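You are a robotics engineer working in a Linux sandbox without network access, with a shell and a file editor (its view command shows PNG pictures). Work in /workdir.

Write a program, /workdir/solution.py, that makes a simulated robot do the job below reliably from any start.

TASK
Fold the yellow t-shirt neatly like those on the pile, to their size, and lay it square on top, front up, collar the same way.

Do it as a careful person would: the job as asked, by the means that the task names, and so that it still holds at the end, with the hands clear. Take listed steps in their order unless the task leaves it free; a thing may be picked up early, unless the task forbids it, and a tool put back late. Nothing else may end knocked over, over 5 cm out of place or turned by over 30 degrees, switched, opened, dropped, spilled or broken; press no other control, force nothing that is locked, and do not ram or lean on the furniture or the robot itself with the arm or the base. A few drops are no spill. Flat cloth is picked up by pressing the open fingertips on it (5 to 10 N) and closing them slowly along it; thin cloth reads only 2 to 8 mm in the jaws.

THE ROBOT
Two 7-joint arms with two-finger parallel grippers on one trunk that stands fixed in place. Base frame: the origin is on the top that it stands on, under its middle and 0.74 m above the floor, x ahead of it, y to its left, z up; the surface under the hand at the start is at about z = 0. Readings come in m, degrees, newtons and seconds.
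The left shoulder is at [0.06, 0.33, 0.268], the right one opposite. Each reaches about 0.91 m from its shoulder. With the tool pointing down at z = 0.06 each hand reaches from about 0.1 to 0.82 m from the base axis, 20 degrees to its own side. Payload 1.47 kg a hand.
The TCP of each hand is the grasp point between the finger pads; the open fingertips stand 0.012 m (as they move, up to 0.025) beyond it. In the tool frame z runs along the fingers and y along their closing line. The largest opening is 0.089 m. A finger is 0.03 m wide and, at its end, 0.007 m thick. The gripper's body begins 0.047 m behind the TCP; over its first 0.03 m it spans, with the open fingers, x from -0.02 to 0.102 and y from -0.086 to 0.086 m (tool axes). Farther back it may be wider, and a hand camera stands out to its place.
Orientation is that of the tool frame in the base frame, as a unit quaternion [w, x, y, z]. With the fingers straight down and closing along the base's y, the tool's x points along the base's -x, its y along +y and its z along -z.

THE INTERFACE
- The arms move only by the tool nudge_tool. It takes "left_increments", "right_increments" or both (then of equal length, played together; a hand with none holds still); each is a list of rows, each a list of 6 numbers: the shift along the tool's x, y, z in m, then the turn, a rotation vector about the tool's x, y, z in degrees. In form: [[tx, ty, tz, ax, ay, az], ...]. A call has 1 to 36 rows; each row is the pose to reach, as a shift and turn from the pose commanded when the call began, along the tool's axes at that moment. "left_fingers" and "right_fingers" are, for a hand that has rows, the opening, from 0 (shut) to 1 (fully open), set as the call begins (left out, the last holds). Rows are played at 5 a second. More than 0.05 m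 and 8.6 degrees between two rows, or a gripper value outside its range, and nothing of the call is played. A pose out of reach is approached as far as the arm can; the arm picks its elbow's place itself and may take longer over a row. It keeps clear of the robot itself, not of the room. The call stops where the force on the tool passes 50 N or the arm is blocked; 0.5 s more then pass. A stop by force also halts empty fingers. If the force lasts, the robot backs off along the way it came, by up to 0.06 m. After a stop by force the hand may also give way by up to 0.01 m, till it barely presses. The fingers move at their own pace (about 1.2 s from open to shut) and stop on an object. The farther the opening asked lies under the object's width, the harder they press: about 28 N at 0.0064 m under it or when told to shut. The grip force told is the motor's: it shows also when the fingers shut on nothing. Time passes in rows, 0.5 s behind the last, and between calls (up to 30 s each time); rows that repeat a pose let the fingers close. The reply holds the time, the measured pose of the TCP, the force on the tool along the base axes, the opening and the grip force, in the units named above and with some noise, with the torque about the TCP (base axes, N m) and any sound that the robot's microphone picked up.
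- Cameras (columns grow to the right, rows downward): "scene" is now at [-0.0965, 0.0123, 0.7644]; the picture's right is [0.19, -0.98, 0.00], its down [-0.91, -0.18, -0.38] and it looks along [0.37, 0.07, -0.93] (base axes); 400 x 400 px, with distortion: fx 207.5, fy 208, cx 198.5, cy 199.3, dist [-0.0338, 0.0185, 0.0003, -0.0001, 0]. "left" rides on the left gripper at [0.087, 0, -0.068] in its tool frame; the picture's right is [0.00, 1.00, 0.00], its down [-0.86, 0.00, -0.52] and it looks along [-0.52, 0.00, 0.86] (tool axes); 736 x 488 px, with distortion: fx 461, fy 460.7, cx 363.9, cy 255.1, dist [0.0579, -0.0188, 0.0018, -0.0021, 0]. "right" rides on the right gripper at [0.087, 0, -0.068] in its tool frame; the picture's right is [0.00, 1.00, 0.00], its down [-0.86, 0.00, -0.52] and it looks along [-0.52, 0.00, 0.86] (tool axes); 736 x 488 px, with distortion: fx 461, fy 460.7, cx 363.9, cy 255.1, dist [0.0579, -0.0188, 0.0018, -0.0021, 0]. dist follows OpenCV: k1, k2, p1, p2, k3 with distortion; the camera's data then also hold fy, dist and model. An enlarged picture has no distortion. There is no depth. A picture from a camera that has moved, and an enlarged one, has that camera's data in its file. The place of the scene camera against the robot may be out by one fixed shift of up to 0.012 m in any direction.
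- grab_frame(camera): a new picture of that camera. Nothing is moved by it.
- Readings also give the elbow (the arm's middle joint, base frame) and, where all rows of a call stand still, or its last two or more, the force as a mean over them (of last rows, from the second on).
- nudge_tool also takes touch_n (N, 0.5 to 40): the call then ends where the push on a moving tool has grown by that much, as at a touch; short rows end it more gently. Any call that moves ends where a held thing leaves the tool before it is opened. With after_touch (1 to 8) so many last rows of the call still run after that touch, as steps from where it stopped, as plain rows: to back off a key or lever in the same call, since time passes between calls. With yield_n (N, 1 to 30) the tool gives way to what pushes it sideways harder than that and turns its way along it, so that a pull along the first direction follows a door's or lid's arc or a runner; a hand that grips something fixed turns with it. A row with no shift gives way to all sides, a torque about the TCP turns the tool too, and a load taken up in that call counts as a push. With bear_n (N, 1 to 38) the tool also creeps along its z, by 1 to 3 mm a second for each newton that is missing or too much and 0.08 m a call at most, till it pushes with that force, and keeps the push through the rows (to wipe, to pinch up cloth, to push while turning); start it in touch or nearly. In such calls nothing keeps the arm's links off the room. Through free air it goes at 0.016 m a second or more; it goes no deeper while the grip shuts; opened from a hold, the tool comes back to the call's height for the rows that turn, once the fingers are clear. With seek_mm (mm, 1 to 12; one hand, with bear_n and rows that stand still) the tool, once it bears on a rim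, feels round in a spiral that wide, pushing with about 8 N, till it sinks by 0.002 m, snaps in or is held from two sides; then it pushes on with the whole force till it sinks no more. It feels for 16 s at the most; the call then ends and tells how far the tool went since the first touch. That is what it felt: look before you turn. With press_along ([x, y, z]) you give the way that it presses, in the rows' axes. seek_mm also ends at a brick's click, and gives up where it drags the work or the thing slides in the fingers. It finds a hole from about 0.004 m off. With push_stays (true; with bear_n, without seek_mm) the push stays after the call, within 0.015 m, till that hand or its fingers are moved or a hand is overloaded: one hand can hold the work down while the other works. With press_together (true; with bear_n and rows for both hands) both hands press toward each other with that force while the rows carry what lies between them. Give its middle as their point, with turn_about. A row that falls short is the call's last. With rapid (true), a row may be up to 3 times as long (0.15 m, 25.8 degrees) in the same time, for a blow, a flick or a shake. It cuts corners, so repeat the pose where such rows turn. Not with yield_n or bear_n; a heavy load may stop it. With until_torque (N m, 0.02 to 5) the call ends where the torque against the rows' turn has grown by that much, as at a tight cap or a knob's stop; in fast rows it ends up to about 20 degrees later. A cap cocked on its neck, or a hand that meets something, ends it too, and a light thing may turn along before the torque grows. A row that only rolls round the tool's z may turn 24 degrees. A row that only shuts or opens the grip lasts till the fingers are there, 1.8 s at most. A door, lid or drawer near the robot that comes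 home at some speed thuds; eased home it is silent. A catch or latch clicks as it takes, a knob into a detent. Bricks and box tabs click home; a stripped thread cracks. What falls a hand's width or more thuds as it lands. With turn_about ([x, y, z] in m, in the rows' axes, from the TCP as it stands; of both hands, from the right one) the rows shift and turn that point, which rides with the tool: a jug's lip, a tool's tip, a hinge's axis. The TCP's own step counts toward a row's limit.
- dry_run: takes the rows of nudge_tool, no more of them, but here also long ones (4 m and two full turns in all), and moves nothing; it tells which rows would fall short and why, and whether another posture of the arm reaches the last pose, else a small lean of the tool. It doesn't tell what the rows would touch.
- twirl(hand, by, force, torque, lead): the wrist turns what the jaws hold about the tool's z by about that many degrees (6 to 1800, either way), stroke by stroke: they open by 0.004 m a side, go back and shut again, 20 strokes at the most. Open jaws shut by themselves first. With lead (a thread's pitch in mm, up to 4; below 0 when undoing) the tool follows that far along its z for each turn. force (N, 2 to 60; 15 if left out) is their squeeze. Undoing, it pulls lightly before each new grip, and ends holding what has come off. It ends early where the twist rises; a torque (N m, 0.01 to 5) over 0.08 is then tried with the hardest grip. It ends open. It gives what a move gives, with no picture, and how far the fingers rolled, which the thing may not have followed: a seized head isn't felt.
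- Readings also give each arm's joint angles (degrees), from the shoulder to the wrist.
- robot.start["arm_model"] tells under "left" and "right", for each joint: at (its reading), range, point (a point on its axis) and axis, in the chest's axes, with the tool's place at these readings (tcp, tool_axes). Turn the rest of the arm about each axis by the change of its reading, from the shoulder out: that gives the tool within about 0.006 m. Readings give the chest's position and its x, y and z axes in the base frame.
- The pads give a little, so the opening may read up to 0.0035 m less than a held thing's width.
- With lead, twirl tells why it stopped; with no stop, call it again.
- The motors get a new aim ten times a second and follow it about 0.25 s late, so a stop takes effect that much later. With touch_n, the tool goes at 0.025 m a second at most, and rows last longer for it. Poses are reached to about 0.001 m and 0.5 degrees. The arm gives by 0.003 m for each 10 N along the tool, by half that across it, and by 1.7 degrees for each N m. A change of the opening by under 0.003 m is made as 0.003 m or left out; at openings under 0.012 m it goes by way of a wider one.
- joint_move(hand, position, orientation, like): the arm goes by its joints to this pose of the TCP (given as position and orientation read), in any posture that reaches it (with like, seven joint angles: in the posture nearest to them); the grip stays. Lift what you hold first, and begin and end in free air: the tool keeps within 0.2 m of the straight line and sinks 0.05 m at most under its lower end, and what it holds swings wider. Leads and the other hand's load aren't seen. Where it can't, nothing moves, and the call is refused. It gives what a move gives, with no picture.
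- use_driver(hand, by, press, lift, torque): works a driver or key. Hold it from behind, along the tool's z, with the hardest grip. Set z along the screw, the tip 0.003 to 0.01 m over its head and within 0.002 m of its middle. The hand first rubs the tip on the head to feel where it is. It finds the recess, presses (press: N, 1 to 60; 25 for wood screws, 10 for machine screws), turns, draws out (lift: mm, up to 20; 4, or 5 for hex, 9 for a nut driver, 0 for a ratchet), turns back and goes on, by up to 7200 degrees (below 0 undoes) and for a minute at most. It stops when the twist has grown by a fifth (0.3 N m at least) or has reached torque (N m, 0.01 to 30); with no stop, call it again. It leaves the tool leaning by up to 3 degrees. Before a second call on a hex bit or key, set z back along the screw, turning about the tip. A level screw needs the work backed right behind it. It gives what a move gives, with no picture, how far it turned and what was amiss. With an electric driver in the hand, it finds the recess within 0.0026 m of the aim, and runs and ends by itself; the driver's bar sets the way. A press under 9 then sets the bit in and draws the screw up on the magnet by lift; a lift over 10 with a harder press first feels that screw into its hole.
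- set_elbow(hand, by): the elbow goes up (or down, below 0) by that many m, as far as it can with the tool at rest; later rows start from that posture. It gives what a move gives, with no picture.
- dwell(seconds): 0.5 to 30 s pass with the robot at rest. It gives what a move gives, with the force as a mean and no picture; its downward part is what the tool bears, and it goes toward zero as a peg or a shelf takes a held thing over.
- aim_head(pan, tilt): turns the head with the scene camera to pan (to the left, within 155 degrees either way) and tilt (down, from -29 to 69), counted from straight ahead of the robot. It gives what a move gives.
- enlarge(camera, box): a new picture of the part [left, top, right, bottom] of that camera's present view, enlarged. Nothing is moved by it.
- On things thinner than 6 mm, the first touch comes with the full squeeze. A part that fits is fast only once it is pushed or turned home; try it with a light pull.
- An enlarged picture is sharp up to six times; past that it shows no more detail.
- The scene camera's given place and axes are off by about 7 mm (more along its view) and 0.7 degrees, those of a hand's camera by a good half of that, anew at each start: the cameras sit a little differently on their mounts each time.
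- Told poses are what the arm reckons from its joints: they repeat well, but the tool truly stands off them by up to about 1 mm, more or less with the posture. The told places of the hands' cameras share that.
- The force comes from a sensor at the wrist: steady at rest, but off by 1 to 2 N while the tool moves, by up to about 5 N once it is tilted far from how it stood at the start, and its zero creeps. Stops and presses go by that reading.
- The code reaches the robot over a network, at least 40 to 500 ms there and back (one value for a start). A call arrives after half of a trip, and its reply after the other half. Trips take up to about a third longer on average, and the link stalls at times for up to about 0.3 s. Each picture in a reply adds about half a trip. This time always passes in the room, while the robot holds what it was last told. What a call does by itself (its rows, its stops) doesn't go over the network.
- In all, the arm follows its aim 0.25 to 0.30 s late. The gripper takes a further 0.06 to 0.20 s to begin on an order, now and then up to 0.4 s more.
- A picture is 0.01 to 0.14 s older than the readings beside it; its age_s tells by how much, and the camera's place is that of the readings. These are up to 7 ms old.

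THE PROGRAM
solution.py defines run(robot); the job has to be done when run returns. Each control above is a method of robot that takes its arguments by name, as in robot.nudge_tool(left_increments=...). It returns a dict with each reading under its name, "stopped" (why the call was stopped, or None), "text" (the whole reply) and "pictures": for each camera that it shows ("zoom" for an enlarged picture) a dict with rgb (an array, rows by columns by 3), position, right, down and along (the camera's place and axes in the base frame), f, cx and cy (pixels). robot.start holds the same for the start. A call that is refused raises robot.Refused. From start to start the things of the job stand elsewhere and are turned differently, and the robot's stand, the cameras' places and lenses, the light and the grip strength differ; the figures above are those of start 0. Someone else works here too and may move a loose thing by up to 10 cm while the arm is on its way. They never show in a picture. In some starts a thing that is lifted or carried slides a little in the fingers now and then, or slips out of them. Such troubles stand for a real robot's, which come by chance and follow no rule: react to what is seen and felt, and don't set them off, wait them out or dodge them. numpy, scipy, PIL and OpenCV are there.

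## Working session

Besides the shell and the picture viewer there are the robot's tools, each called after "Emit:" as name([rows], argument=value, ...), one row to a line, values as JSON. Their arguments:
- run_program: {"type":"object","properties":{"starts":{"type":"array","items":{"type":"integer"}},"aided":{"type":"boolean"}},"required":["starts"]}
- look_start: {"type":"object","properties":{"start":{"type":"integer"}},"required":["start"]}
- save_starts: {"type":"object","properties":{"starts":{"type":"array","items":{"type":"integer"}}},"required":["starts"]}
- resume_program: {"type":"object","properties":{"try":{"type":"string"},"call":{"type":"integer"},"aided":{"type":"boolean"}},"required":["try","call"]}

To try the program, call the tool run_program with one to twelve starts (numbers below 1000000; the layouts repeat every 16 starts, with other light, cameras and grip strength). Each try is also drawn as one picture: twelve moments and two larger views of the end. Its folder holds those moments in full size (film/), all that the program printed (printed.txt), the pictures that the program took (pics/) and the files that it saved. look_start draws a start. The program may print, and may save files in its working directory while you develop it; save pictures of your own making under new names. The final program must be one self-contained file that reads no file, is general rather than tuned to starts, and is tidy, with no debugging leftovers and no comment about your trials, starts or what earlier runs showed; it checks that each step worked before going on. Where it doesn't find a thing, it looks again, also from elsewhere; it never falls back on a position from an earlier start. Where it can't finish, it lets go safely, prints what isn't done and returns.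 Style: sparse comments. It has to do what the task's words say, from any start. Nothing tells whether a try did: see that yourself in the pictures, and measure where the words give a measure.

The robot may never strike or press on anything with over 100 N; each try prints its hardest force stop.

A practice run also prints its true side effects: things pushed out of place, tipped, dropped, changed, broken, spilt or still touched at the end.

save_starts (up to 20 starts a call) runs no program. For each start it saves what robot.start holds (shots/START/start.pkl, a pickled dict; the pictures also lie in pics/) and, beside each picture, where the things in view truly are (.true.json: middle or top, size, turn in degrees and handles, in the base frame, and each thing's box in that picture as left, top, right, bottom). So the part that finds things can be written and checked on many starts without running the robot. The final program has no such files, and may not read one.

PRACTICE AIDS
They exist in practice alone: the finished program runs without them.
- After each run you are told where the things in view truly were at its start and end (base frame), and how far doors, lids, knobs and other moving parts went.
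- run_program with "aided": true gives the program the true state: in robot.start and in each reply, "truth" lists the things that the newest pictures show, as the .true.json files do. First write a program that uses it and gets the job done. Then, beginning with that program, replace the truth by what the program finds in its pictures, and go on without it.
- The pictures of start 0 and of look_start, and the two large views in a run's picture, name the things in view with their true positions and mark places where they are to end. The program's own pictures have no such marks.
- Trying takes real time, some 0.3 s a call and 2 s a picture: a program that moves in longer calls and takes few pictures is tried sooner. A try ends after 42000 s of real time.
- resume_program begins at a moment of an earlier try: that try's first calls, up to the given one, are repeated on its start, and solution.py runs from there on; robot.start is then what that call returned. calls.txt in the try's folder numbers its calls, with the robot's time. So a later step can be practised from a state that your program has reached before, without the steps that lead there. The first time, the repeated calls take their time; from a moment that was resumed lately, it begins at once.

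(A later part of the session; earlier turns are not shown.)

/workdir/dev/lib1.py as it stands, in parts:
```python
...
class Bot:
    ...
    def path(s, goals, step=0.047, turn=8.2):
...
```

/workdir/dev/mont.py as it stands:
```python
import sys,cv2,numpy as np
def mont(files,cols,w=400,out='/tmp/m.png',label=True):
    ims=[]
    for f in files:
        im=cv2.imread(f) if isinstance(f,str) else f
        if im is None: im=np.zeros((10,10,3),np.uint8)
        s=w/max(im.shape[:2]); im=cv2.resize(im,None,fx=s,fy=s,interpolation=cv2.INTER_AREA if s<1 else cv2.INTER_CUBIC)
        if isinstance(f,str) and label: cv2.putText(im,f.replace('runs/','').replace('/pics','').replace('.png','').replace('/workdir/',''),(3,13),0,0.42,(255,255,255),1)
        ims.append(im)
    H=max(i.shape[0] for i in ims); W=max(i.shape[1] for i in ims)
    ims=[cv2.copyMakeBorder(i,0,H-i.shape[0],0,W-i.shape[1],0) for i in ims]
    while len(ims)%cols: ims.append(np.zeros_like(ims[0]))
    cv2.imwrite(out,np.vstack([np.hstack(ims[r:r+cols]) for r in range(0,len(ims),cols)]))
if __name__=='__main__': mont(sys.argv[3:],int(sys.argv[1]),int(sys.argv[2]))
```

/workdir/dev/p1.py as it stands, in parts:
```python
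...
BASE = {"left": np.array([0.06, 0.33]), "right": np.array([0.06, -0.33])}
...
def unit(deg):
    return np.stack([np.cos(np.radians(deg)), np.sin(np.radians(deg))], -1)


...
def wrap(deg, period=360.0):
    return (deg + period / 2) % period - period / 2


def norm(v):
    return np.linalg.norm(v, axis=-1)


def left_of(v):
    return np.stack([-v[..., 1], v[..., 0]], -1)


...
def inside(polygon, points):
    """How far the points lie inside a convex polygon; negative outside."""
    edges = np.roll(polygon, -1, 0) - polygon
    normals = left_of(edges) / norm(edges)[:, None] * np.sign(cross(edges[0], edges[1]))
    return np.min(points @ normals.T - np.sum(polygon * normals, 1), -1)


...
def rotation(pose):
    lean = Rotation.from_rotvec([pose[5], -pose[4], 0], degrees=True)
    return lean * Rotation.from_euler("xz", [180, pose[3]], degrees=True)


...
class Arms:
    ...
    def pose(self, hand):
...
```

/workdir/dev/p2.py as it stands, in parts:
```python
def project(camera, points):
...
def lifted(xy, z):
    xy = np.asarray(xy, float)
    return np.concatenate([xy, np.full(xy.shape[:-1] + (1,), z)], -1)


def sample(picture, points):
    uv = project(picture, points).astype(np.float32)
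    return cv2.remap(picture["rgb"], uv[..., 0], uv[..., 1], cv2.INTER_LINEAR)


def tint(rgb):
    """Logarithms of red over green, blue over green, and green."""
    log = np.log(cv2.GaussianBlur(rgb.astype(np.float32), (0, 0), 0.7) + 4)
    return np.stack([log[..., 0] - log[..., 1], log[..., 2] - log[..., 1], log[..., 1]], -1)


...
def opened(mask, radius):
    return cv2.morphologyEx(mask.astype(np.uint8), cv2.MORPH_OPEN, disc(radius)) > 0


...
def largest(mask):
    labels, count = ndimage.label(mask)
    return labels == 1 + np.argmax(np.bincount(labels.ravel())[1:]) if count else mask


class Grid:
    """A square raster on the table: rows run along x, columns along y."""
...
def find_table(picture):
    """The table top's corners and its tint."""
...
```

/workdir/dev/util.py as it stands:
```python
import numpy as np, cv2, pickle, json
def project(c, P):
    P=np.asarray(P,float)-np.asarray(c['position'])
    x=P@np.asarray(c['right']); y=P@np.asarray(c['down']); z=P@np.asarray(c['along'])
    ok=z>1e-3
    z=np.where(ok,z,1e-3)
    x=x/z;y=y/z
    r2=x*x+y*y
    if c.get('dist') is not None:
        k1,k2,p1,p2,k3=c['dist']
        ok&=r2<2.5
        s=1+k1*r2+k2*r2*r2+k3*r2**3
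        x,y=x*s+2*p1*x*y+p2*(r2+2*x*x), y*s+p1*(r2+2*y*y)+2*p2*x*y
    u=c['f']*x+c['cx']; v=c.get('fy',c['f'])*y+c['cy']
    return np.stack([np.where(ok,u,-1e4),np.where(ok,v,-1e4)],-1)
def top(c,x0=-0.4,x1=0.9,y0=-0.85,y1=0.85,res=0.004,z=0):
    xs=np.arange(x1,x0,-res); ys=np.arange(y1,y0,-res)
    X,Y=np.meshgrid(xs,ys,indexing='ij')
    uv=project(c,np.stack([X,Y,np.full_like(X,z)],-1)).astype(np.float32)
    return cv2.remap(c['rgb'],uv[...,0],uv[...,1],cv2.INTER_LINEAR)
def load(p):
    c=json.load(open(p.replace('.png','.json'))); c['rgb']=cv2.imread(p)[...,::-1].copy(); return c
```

View /tmp/m.png

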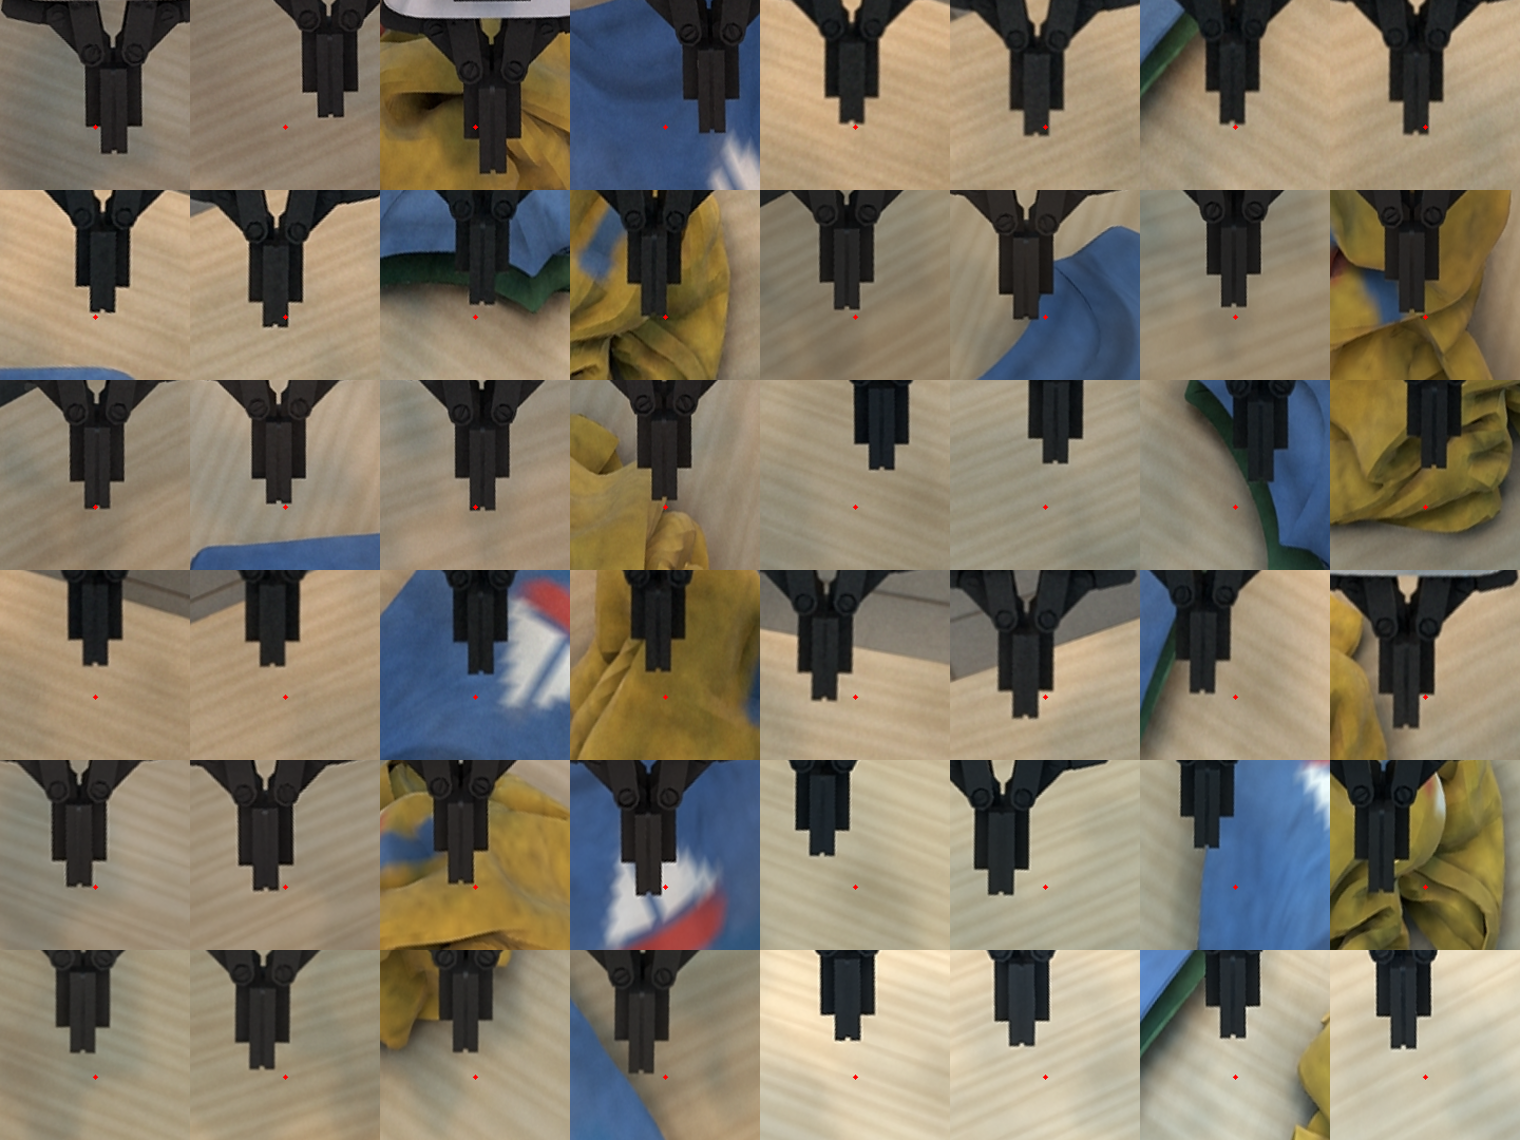

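```bash
cd /workdir; cat > dev/t6.py <<'EOF'
import sys,pickle,glob; sys.path.insert(0,'dev')
exec(open('dev/p1.py').read()+open('dev/p2.py').read())
from mont import mont
def find_tip(picture, pose, X):
    cell = 0.0005
    across, along = np.meshgrid(cell * np.arange(-120, 121), cell * np.arange(-150, 91))
    offsets = np.stack([np.full_like(across, X), across, along], -1)
    points = pose[:3] + offsets @ rotation(pose).as_matrix().T
    light = sample(picture, points).max(-1).astype(np.float32)
    dark = 1 - np.clip(light / np.percentile(light, 70), 0.35, 0.7)
    y, z = across[90:166, 80:161], along[90:166, 80:161]
    shape = (abs(y) < 0.006) & (z < 0) | (abs(y) < 0.013) & (z < -0.0125)
    score = cv2.matchTemplate(dark.astype(np.float32), shape.astype(np.float32), cv2.TM_CCOEFF_NORMED)
    row, column = np.unravel_index(np.argmax(score), score.shape)
    return points[150, 120], points[row + 60, column + 40], score.max()
def corrected(picture, fix):
    turn = Rotation.from_rotvec(fix[3:])
    return {**picture, "position": picture["position"] + fix[:3], **{k: turn.apply(picture[k]) for k in ("right", "down", "along")}}
def blue(z,wood,c):
    g=Grid(c,0.2,0.001); t=tint(sample(z,lifted(g.xy,0.036)))-wood
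    m=ndimage.binary_fill_holes(largest(opened((t[...,1]>0.35)&(t[...,0]<-0.25)&(t[...,1]+t[...,0]*0.35>0.2),2)))
    return g.xy[m].mean(0),m
for X in (-0.011,-0.005):
  out=[];ims=[]
  for n in [0,2,3,6,7,8,9,12,13,14,15,17]:
    D=pickle.load(open(f'runs/008_start{n}/data.pkl','rb'))
    obs=[(z,*find_tip(z,p,X)) for p,z in D['tips']]
    def res(f): return np.concatenate([(project(corrected(z,f),t)-project(z,s))/z['f']/0.0015 for z,t,s,_ in obs]+[f[:3]/0.008,f[3:]/0.012])
    r=optimize.least_squares(res,np.zeros(6),x_scale=0.01)
    tb,wood=find_table(D['scene']); T=D['truth']['blue']; c=np.array(T['centre'][:2])
    a,_=blue(D['blue'],wood,c); b,m=blue(corrected(D['blue'],r.x),wood,c)
    e=unit(T['yaw']+90)
    print(n,np.round([o[3] for o in obs],2),np.round(r.x[:3]*1e3,1),np.round(np.degrees(r.x[3:]),2),'res %.2f'%np.abs(r.fun[:8]).max(),np.round((a-c)*1e3,1),np.round((b-c)*1e3,1),'local',np.round([(b-c)@e*1e3,(b-c)@left_of(e)*1e3],1))
    out.append(b-c); ims.append(np.uint8(m[...,None]*np.ones(3)*255))
  print(np.mean(out,0),np.std(out,0))
mont(ims,4,300)
EOF
python3 dev/t6.py
```

```text
0 [0.96 0.96 0.85 0.92] [ 10.   11.1 -11.9] [ 0.53 -0.46 -0.16] res 0.75 [-17.1 -20.6] [-5.9 -0.6] local [-5.9 -0.6]
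2 [0.98 0.98 0.96 0.96] [-4.8  0.   3.5] [-0.37 -0.12  0.12] res 0.31 [3.  2.4] [ 0.6 -0.7] local [-0.8  0.5]
3 [0.99 0.98 0.56 0.83] [-10.7   3.2  10.1] [-0.52 -0.1   0.24] res 0.84 [ 4.6 -0.1] [-0.5  0.7] local [ 0.2 -0.9]
6 [0.98 0.97 0.95 0.89] [-8.3  2.1  3.3] [-0.42 -0.15 -0.31] res 0.58 [1.8 6.2] [-1.7 -3.8] local [-3.4 -2.4]
7 [0.98 0.98 0.95 0.96] [-7.3  3.   1.8] [ 0.07 -0.28 -0.42] res 0.58 [ 2.3 -0.8] [-1.5 -1.9] local [-2.4  0.4]
8 [0.98 0.97 0.72 0.83] [ 9.2  8.7 -4.4] [0.01 1.43 0.05] res 3.16 [21.9 -7.4] [ 3.5 -0.4] local [-3.2 -1.5]
9 [0.99 0.98 0.96 0.95] [-1.4  2.3 -8. ] [-0.11  0.51 -0.33] res 0.41 [12.7  2.4] [ 0.5 -0.5] local [-0.6  0.4]
12 [0.98 0.98 0.77 0.93] [ 1.2 -7.3 -6.8] [-0.55 -0.49  0.01] res 0.77 [-3.4 16.3] [ 1.1 -0.7] local [-1.   0.7]
13 [0.98 0.98 0.92 0.96] [-3.5 -7.6  1. ] [ 0.21 -0.17 -0.41] res 0.71 [-4.6  8.3] [-6.4  0.7] local [-6.4  0.7]
14 [0.98 0.98 0.96 0.74] [-8.2 -8.4 -2.2] [-0.84 -0.03 -0.19] res 0.60 [ 9.7 20.7] [ 0.5 -0.4] local [-0.3  0.6]
15 [0.99 0.99 0.92 0.94] [-4.8 -4.  -0.2] [-0.41  0.24 -0.07] res 0.26 [3.5 8. ] [-5.2 -1.7] local [-5.5 -0.2]
17 [0.98 0.97 0.87 0.95] [ -9.   -5.5 -10.1] [ 0.06  0.17 -0.22] res 0.91 [17.2  9.3] [ 1.4 -1.2] local [-1.6  0.8]
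[-0.00113924 -0.00087718] [0.00301056 0.00115891]
0 [0.95 0.96 0.84 0.91] [16.3 10.1 -4.7] [ 0.67 -0.01 -0.23] res 1.04 [-17.1 -20.6] [-3.9 -1.1] local [-3.9 -1.1]
2 [0.98 0.98 0.96 0.95] [ 0.6  0.3 10.8] [-0.36  0.28  0.07] res 0.69 [3.  2.4] [3.3 1.1] local [-2.8 -1.9]
3 [0.98 0.98 0.56 0.83] [-5.8  2.5 17. ] [-0.44  0.24  0.22] res 0.88 [ 4.6 -0.1] [2.5 2.3] local [-3.2 -1.1]
6 [0.98 0.97 0.95 0.88] [-4.3  0.6  9.4] [-0.27  0.13 -0.34] res 0.46 [1.8 6.2] [ 0.1 -4.9] local [-2.4 -4.3]
7 [0.97 0.97 0.94 0.95] [-3.3  2.9  9.1] [ 0.15  0.04 -0.51] res 0.64 [ 2.3 -0.8] [ 0.5 -3.7] local [-3.  -2.1]
8 [0.98 0.97 0.72 0.82] [15.1  8.   2.5] [0.08 1.85 0.03] res 3.66 [21.9 -7.4] [6.1 0.3] local [-5.  -3.5]
9 [0.99 0.98 0.95 0.95] [ 3.2  2.2 -1.6] [-0.09  0.84 -0.34] res 0.76 [12.7  2.4] [2.7 0.4] local [-2.6 -0.9]
12 [0.98 0.98 0.76 0.92] [ 5.  -8.3  0.2] [-0.49 -0.19  0.04] res 0.43 [-3.4 16.3] [3.6 1.4] local [-3.6 -1.3]
13 [0.98 0.98 0.91 0.95] [ 1.  -8.2  7.2] [ 0.26  0.14 -0.43] res 0.75 [-4.6  8.3] [-4.  -0.2] local [-4.  -0.2]
14 [0.98 0.98 0.96 0.74] [-3.6 -9.   4.4] [-0.8   0.31 -0.21] res 0.57 [ 9.7 20.7] [2.8 0. ] local [-2.6  1.1]
15 [0.99 0.99 0.91 0.94] [ 0.1 -3.8  6.3] [-0.4   0.59 -0.1 ] res 0.84 [3.5 8. ] [-3.  -1.8] local [-3.4 -0.9]
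17 [0.98 0.97 0.87 0.94] [-3.8 -5.2 -3.2] [ 0.05  0.56 -0.28] res 0.45 [17.2  9.3] [4.  0.3] local [-3.8 -1.2]
[ 0.00123379 -0.00050399] [0.00317378 0.00200594]
```

```bash
cd /workdir; python3 dev/mont.py 6 300 $(for n in 1 2 3 4 5 10 11 12; do ls runs/006_start$n/pics/*zoom.png; done); cat runs/006_start2/printed.txt; cat dev/t4.py
```

```text
wall 17:55:35
dir 91.39629656138963 {'left': array([0.35530897, 0.09322424]), 'right': array([ 0.35972933, -0.08812526])} {'left': np.float64(91.39629656138963), 'right': np.float64(-88.60370343861037)}
down t=11.8 real=66 None 
   l [0.356, 0.091, 0.033, 91.459, 0.0, 0.0] F[-0.1, 1.7, 6.5] w0.0305 g0.7 q[-17, 11, 53, 147, -19, 27, 144] 
   r [0.358, -0.087, 0.031, -88.379, -0.078, -0.244] F[-0.1, 0.2, 1.3] w0.0300 g0.3 q[-14, 12, 51, 146, -20, 28, 142]
bear t=13.2 real=145 None 
   l [0.356, 0.091, 0.032, 91.459, 0.002, -0.162] F[-0.2, 1.4, 6.1] w0.0305 g0.2 q[-17, 11, 53, 147, -19, 27, 144] 
   r [0.358, -0.087, 0.029, -88.217, 0.003, -0.162] F[-0.9, -0.2, 5.3] w0.0300 g0.4 q[-14, 12, 50, 146, -21, 27, 143]
shut t=18.8 real=435 None 
   l [0.356, 0.09, 0.032, 91.621, 0.164, -0.16] F[0.0, -0.1, 5.3] w0.0039 g27.6 q[-16, 11, 52, 147, -19, 27, 145] 
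   r [0.36, -0.087, 0.029, -88.055, -0.003, 0.162] F[-0.1, 0.3, 6.2] w0.0028 g7.2 q[-14, 12, 50, 145, -21, 27, 143]
lifted t=21.8 real=553 None 
   l [0.361, 0.122, 0.499, 80.022, -0.221, 0.263] F[0.1, -0.3, -0.1] w0.0036 g27.8 q[-15, -16, 37, 83, 10, 109, 104] 
   r [0.358, -0.279, 0.499, -80.594, -0.087, 0.074] F[-0.1, 0.4, -0.1] w0.0025 g6.4 q[-17, -25, 16, 93, 7, 110, 81]
 {'name': 'yellow t-shirt', 'centre': [0.361, -0.033, 0.381], 'corners': [[0.394, 0.154, 0.265], [0.365, 0.157, 0.47], [0.355, -0.294, 0.47], [0.368, -0.294, 0.472]], 'top_z': 0.488, 'own_corners': [[0.354, -0.119, 0.177], [0.384, 0.158, 0.267], [0.373, 0.143, 0.459], [0.355, -0.294, 0.47]], 'lies_open': 0.17, 'neck': [0.341, -0.068, 0.333]}
taut t=23.6 real=631 stopped in row 1 (right hand): the force on the tool changed by as much as was asked; the commanded pose now lies on the row's line, as far along as the tool got 
   l [0.361, 0.141, 0.499, 80.022, -0.309, 0.19] F[0.3, -2.0, -0.1] w0.0039 g28.2 q[-15, -18, 34, 85, 10, 109, 101] 
   r [0.359, -0.298, 0.499, -80.183, -0.06, -0.249] F[-0.3, 2.5, 0.1] w0.0025 g6.8 q[-17, -25, 14, 94, 6, 110, 78]
 {'name': 'yellow t-shirt', 'centre': [0.363, -0.032, 0.397], 'corners': [[0.39, 0.148, 0.262], [0.363, 0.175, 0.469], [0.362, -0.318, 0.474], [0.362, -0.318, 0.474]], 'top_z': 0.488, 'own_corners': [[0.372, -0.139, 0.205], [0.38, 0.153, 0.263], [0.371, 0.16, 0.458], [0.358, -0.31, 0.467]], 'lies_open': 0.16, 'neck': [0.337, -0.068, 0.353]}
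laid t=25.7 real=735 stopped in row 8 (right hand): the arm was blocked (upper arm on something outside); the commanded pose is now the measured one 
   l [0.235, 0.134, 0.424, 80.022, -0.397, 0.116] F[0.2, -1.0, -0.3] w0.0036 g28.1 q[-7, -46, 27, 115, 21, 107, 98] 
   r [0.236, -0.294, 0.426, -80.183, -0.674, 0.267] F[0.2, 1.3, 0.1] w0.0025 g6.1 q[-15, -52, 10, 122, 8, 110, 74]
away t=31.1 real=813 None 
   l [0.451, 0.5, 0.251, 39.878, 0.078, -0.215] F[0.2, 0.0, -0.1] w0.0504 g0.0 q[-52, -10, 26, 122, 5, 66, 12] 
   r [0.451, -0.501, 0.251, -40.133, 0.176, -0.186] F[0.0, 0.5, 0.2] w0.0496 g0.1 q[-36, -9, 12, 123, 2, 65, 14]
 {'name': 'yellow t-shirt', 'centre': [0.216, 0.053, 0.02], 'corners': [[0.285, 0.187, 0.01], [0.232, 0.232, 0.044], [0.185, -0.19, 0.006], [0.222, -0.178, 0.002]], 'top_z': 0.074, 'own_corners': [[0.201, -0.016, 0.001], [0.271, 0.184, 0.002], [0.244, 0.212, 0.04], [0.189, -0.188, 0.001]], 'lies_open': 0.33, 'neck': [0.14, 0.054, 0.002]}
wall 18:09:09
from util import *
from mont import mont
from scipy import ndimage as ndi
tabs=pickle.load(open('tables.pkl','rb'))
src={0:0,1:17,2:18,3:3,4:4,5:5,6:38,7:7,8:24,9:25,10:10,11:11,12:12,13:13,14:14,15:15}
B=np.array([[.06,.33],[.06,-.33]])
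def sd(poly,P):
    c=poly.mean(0); d=[]
    for a,b in zip(poly,np.roll(poly,-1,0)):
        n=np.array([-(b-a)[1],(b-a)[0]]);n/=np.linalg.norm(n)
        if n@(c-a)<0:n=-n
        d.append((P-a)@n)
    return np.min(d,0)
def pseg(P,A,Bq):
    t=np.clip(((P-A)*(Bq-A)).sum(-1)/((Bq-A)**2).sum(-1),0,1); return np.linalg.norm(P-A-t[...,None]*(Bq-A),axis=-1)
def pair(L,R,rmax,rmin=0.19):
    rl=np.linalg.norm(L-B[0],axis=-1); rr=np.linalg.norm(R-B[1],axis=-1)
    cr=lambda a,b:a[...,0]*b[...,1]-a[...,1]*b[...,0]
    cross=(cr(L-B[0],B[1]-B[0])*cr(L-B[0],R-B[0])<0)&(cr(R-B[1],B[0]-B[1])*cr(R-B[1],L-B[1])<0)
    d=np.minimum(pseg(L,B[1],R),pseg(R,B[0],L)); d=np.where(cross,-d,d)
    sep=np.linalg.norm(L-R,axis=-1)
    return np.min([rmax-rl,rmax-rr,rl-rmin,rr-rmin,d-np.minimum(0.15,sep*0.75),np.linalg.norm(L-B[1],axis=-1)-.22,np.linalg.norm(R-B[0],axis=-1)-.22],0)
half=np.array([(0.055,0),(0.135,0.05),(0.235,0.125),(0.185,0.2),(0.15,0.18),(0.15,0.3),(0.15,0.42),(0.07,.42)])
outl=np.vstack([half,(half*[-1,1])[::-1]])
ims=[]
for n in range(16):
    T=json.load(open(f'../shots/{n}/pics/000_scene.true.json'))['things'][1]
    pc=np.array(T['centre'][:2]); a=np.radians(T['yaw']+90); pd=np.array([np.cos(a),np.sin(a)]); pn=np.array([-pd[1],pd[0]])
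    pile=np.array([pc+s*.12*pd+t*.1*pn for s,t in((1,1),(1,-1),(-1,-1),(-1,1))])
    X,Y,A=np.meshgrid(np.arange(.1,.7,.01),np.arange(-.6,.6,.01),np.radians(np.arange(-180,180,5)),indexing='ij')
    C=np.stack([X,Y],-1).reshape(-1,2); A=A.ravel(); c=np.stack([np.cos(A),np.sin(A)],-1); l=np.stack([-c[:,1],c[:,0]],-1)
    P=lambda u,v:C+l*u+c*(0.21-v)
    clear=np.ones(len(C))
    pts=list(outl)+[(0,v) for v in (0,.1,.2,.3,.42)]+[(s*.15,v) for s in(1,-1) for v in (.24,.36,.1)]
    for u,v in pts:
        p=P(u,v); sleeve=abs(u)>.16
        clear=np.minimum(clear,sd(tabs[src[n]],p)-(-0.0 if sleeve else 0.01))
        clear=np.minimum(clear,-sd(pile,p)-(-0.05 if sleeve else 0.0))
        for b,r in((B[0],.075),(B[1],.075),((0.01,0),.075)): clear=np.minimum(clear,np.linalg.norm(p-b,axis=-1)-r)
    k=clear>0; C,A,c,l,clear=C[k],A[k],c[k],l[k],clear[k]
    RM=0.82
    def op(*steps,rm=None):
        rm=rm or [RM]*len(steps)
        return np.maximum(*[np.min([pair(*(s if o else s[::-1]),r) for s,r in zip(steps,rm)],0) for o in(0,1)])
    laysh=op((P(.11,.42),P(-.11,.42)),(P(.11,.05),P(-.11,.05)),rm=[.85,.84])
    layhem=op((P(.135,0),P(-.135,0)),(P(.135,.41),P(-.135,.41)),rm=[.85,.84])
    side=np.minimum(*[op((P(s*.2,.15),P(s*.135,.405)),(P(-s*.02,.15),P(s*.045,.405))) for s in(1,-1)])
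    one=np.min([np.max([np.minimum(RM-np.linalg.norm(P(u,v)-b,axis=-1),np.linalg.norm(P(u,v)-b,axis=-1)-.19) for b in B],0) for u,v in((.2,.15),(-.2,.15),(.135,.405),(-.135,.405))],0)
    hf=op((P(.07,.03),P(-.07,.03)),(P(.07,.41),P(-.07,.41)))
    hf2=op((P(.07,.03),P(-.07,.03)),(P(.07,.21),P(-.07,.21)))
    res=[]
    for name,s in (('sh2',np.min([laysh,side,hf],0)),('hem2',np.min([layhem,side,hf],0)),('sh1',np.min([laysh,one,hf],0))):
        j=np.argmax(np.minimum(s,clear+.02)); res.append(f"{name} m={s[j]:.3f} cl={clear[j]:.3f} at {C[j].round(2)} c={np.degrees(A[j]):.0f}")
        if name=='sh2': jj=j
    print(n,'p=%d'%(T['yaw']+90),' | '.join(res))
    im=np.full((260,400,3),255,np.uint8); f=lambda p:np.int32(np.stack([200-p[...,1]*250,215-p[...,0]*250],-1))
    cv2.polylines(im,[f(tabs[src[n]])],True,(0,0,0)); cv2.fillPoly(im,[f(pile)],(255,120,0)); cv2.fillPoly(im,[f(np.array([P(u,v)[jj] for u,v in outl]))],(0,200,220))
    for b in B: cv2.circle(im,tuple(map(int,f(b))),16,(0,0,0))
    cv2.putText(im,str(n),(5,20),0,.6,(0,0,0)); ims.append(im)
mont(ims,4,300)
```

View /tmp/m.png

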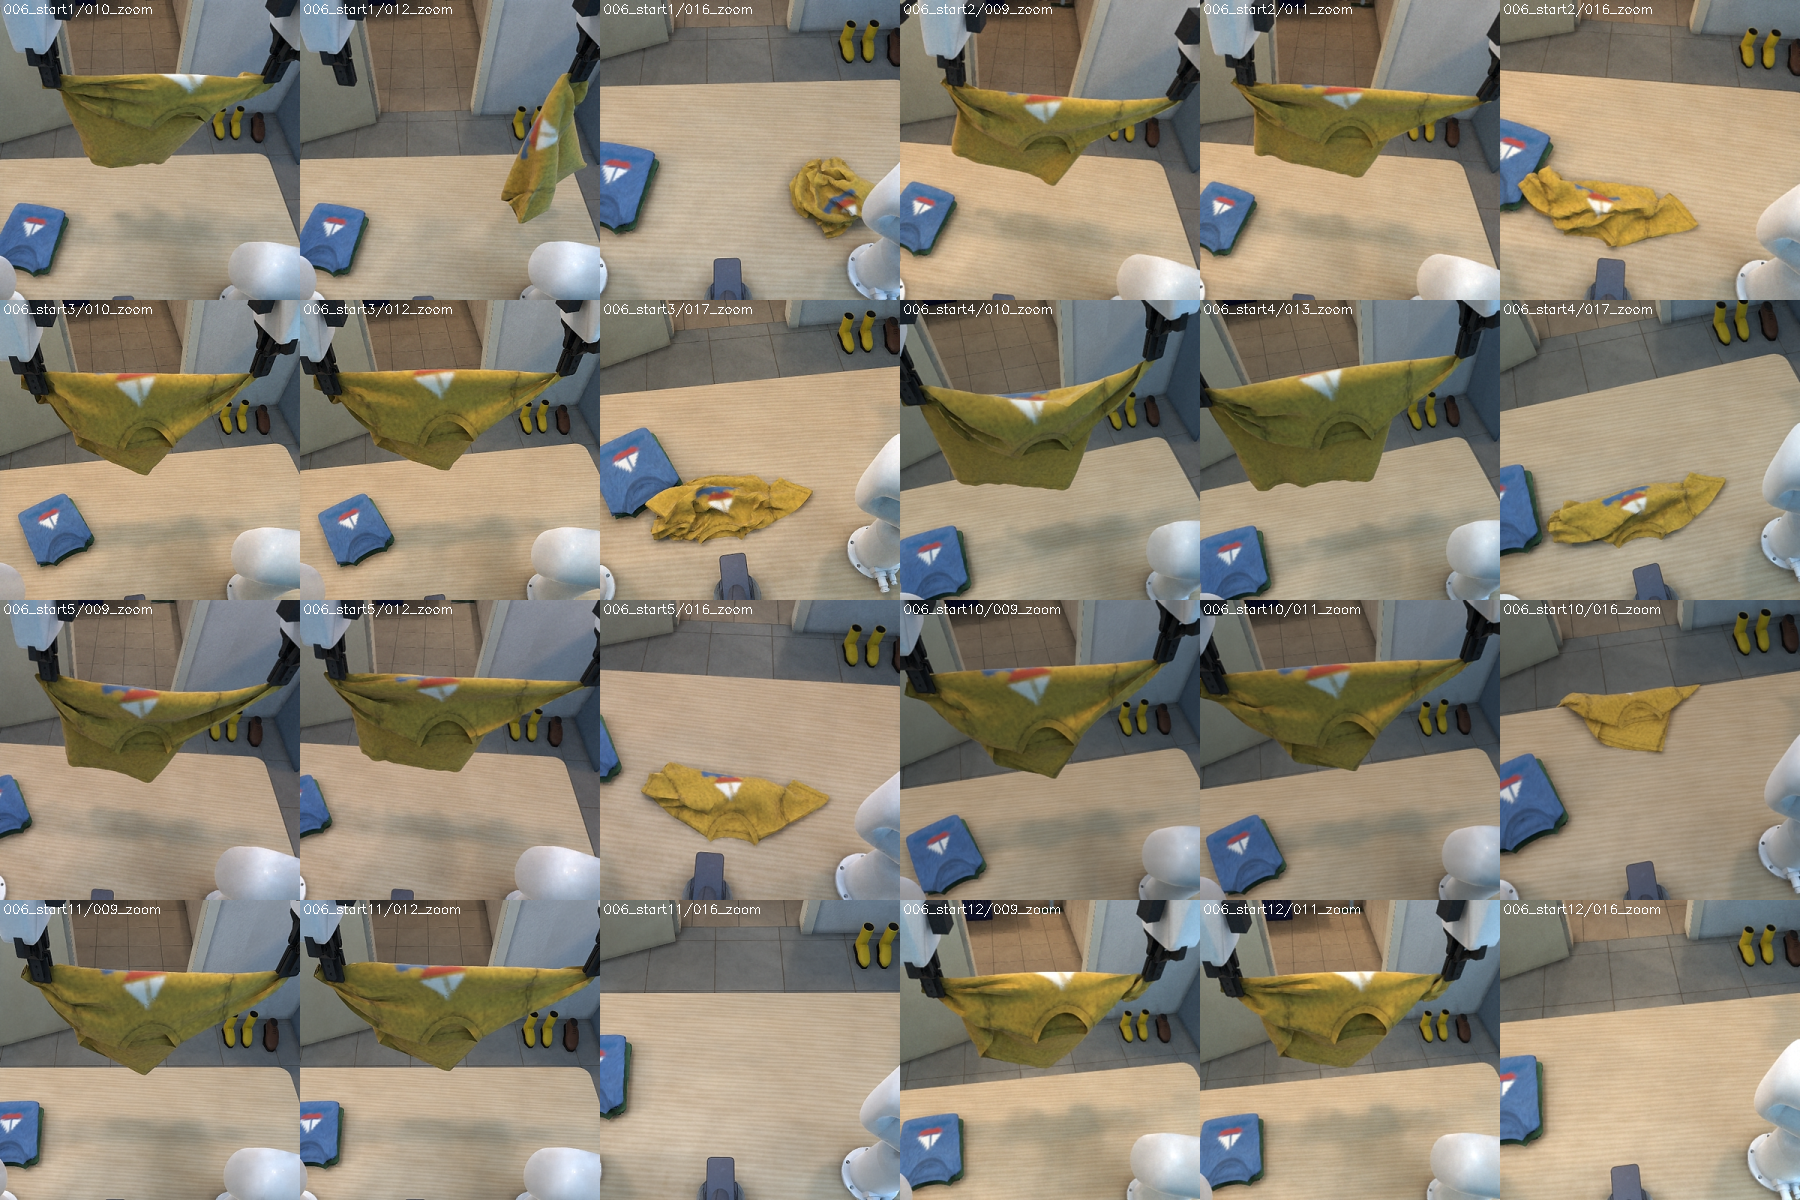

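```bash
cd /workdir/dev; cat > t7.py <<'EOF'
import sys,pickle,json
exec(open('p1.py').read()+open('p2.py').read())
from mont import mont
tabs=pickle.load(open('tables.pkl','rb'))
src={0:0,1:17,2:18,3:3,4:4,5:5,6:38,7:7,8:24,9:25,10:10,11:11,12:12,13:13,14:14,15:15}
L={};ims=[]
for n in range(16):
    Y,T=json.load(open(f'../shots/{n}/pics/000_scene.true.json'))['things'][:2]
    tb=np.array(tabs[src[n]],float)
    try:
        D=pickle.load(open(f'../runs/008_start{n if n!=1 else 17}/data.pkl','rb')); tb2,_=find_table(D['scene'])
    except FileNotFoundError: tb2=tb
    L[n]=dict(table=tb2,pile=np.array(T['centre'][:2]),p=wrap(T['yaw']+90),Y=Y)
    pc=L[n]['pile'];pd=unit(L[n]['p']);pn=left_of(pd)
    pile=np.array([pc+s*.115*pd+t*.095*pn for s,t in((1,1),(1,-1),(-1,-1),(-1,1))])
    im=np.full((330,420,3),255,np.uint8); f=lambda p:np.int32(np.stack([210-p[...,1]*260,240-p[...,0]*260],-1))
    cv2.polylines(im,[f(tb)],True,(160,160,160));cv2.polylines(im,[f(tb2)],True,(0,0,0)); cv2.fillPoly(im,[f(pile)],(255,120,0)); cv2.circle(im,tuple(f(pc+.09*pd).tolist()),7,(255,255,255),-1)
    cv2.circle(im,tuple(f(np.array(Y['centre'][:2])).tolist()),28,(0,200,220),-1)
    for k,col in((2,(0,0,255)),(3,(0,120,0))): cv2.circle(im,tuple(f(np.array(Y['own_corners'][k][:2])).tolist()),4,col,-1)
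    cv2.circle(im,tuple(f(np.array(Y['neck'][:2])).tolist()),4,(0,0,0),-1)
    for b in BASE.values(): cv2.circle(im,tuple(f(b).tolist()),17,(0,0,0))
    cv2.circle(im,tuple(f(np.zeros(2)).tolist()),15,(0,0,0))
    cv2.putText(im,'%d p=%d'%(n,L[n]['p']),(5,20),0,.6,(0,0,0)); ims.append(im)
    xs=np.arange(0,1,.005); print(n,pc,L[n]['p'],'far',xs[inside(tb2,np.stack([xs,0*xs],-1))>0].max(), np.round(norm(tb2-np.roll(tb2,1,0)),2))
mont(ims,4,420); pickle.dump(L,open('layouts.pkl','wb'))
S=pickle.load(open('../shots/0/start.pkl','rb')); print(S['arm_model']['left'])
EOF
python3 t7.py
```

```text
0 [ 0.219 -0.158] 0.0 far 0.705 [0.8  1.21 0.8  1.21]
1 [0.286 0.284] 166.0 far 0.645 [0.8  1.22 0.8  1.22]
2 [0.302 0.289] 164.0 far 0.625 [0.78 1.2  0.78 1.2 ]
3 [0.342 0.227] -157.0 far 0.625 [1.19 0.78 1.19 0.78]
4 [0.313 0.312] -177.0 far 0.63 [0.81 1.22 0.81 1.22]
5 [0.325 0.365] -151.0 far 0.65 [0.82 1.23 0.82 1.23]
6 [ 0.412 -0.389] 31.0 far 0.74 [0.79 1.19 0.79 1.19]
7 [ 0.377 -0.327] 63.0 far 0.73 [0.78 1.2  0.78 1.2 ]
8 [0.335 0.12 ] 148.0 far 0.655 [1.23 0.81 1.23 0.81]
9 [0.233 0.129] 168.0 far 0.595 [1.22 0.8  1.22 0.8 ]
10 [0.293 0.267] -161.0 far 0.585 [1.23 0.81 1.23 0.81]
11 [0.301 0.326] -178.0 far 0.585 [1.23 0.81 1.23 0.81]
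12 [0.281 0.277] -178.0 far 0.52 [0.79 1.21 0.79 1.21]
13 [ 0.261 -0.158] 0.0 far 0.715 [1.19 0.79 1.19 0.79]
14 [0.273 0.079] -157.0 far 0.635 [0.79 1.2  0.79 1.2 ]
15 [ 0.264 -0.048] 16.0 far 0.73 [1.2  0.79 1.2  0.79]
{'at': [-64.77, -23.13, 26.62, 115.8, 10.13, 85.28, 139.05], 'range': [[-175.0, 175.0], [-116.0, 118.0], [-175.0, 175.0], [-3.0, 181.0], [-175.0, 175.0], [-95.0, 178.0], [-175.0, 175.0]], 'point': [[0.06, 0.33, 0.0], [0.06, 0.33, 0.0], [0.011, 0.2259, 0.2695], [0.0506, 0.2549, 0.2879], [0.3224, 0.4722, 0.3351], [0.3224, 0.4722, 0.3351], [0.3797, 0.5219, 0.238]], 'axis': [[0.0, 0.0, -1.0], [-0.9046, 0.4262, 0.0], [0.1674, 0.3553, -0.9196], [-0.6331, 0.7538, 0.176], [-0.7533, -0.6523, 0.0842], [-0.6546, 0.756, 0.0007], [0.0019, 0.0007, 1.0]], 'slides': [False, False, False, False, False, False, False], 'tcp': [0.3794, 0.5218, 0.0882], 'tool_axes': [[-1.0, 0.0011, 0.0019], [0.0011, 1.0, -0.0007], [-0.0019, -0.0007, -1.0]]}
```

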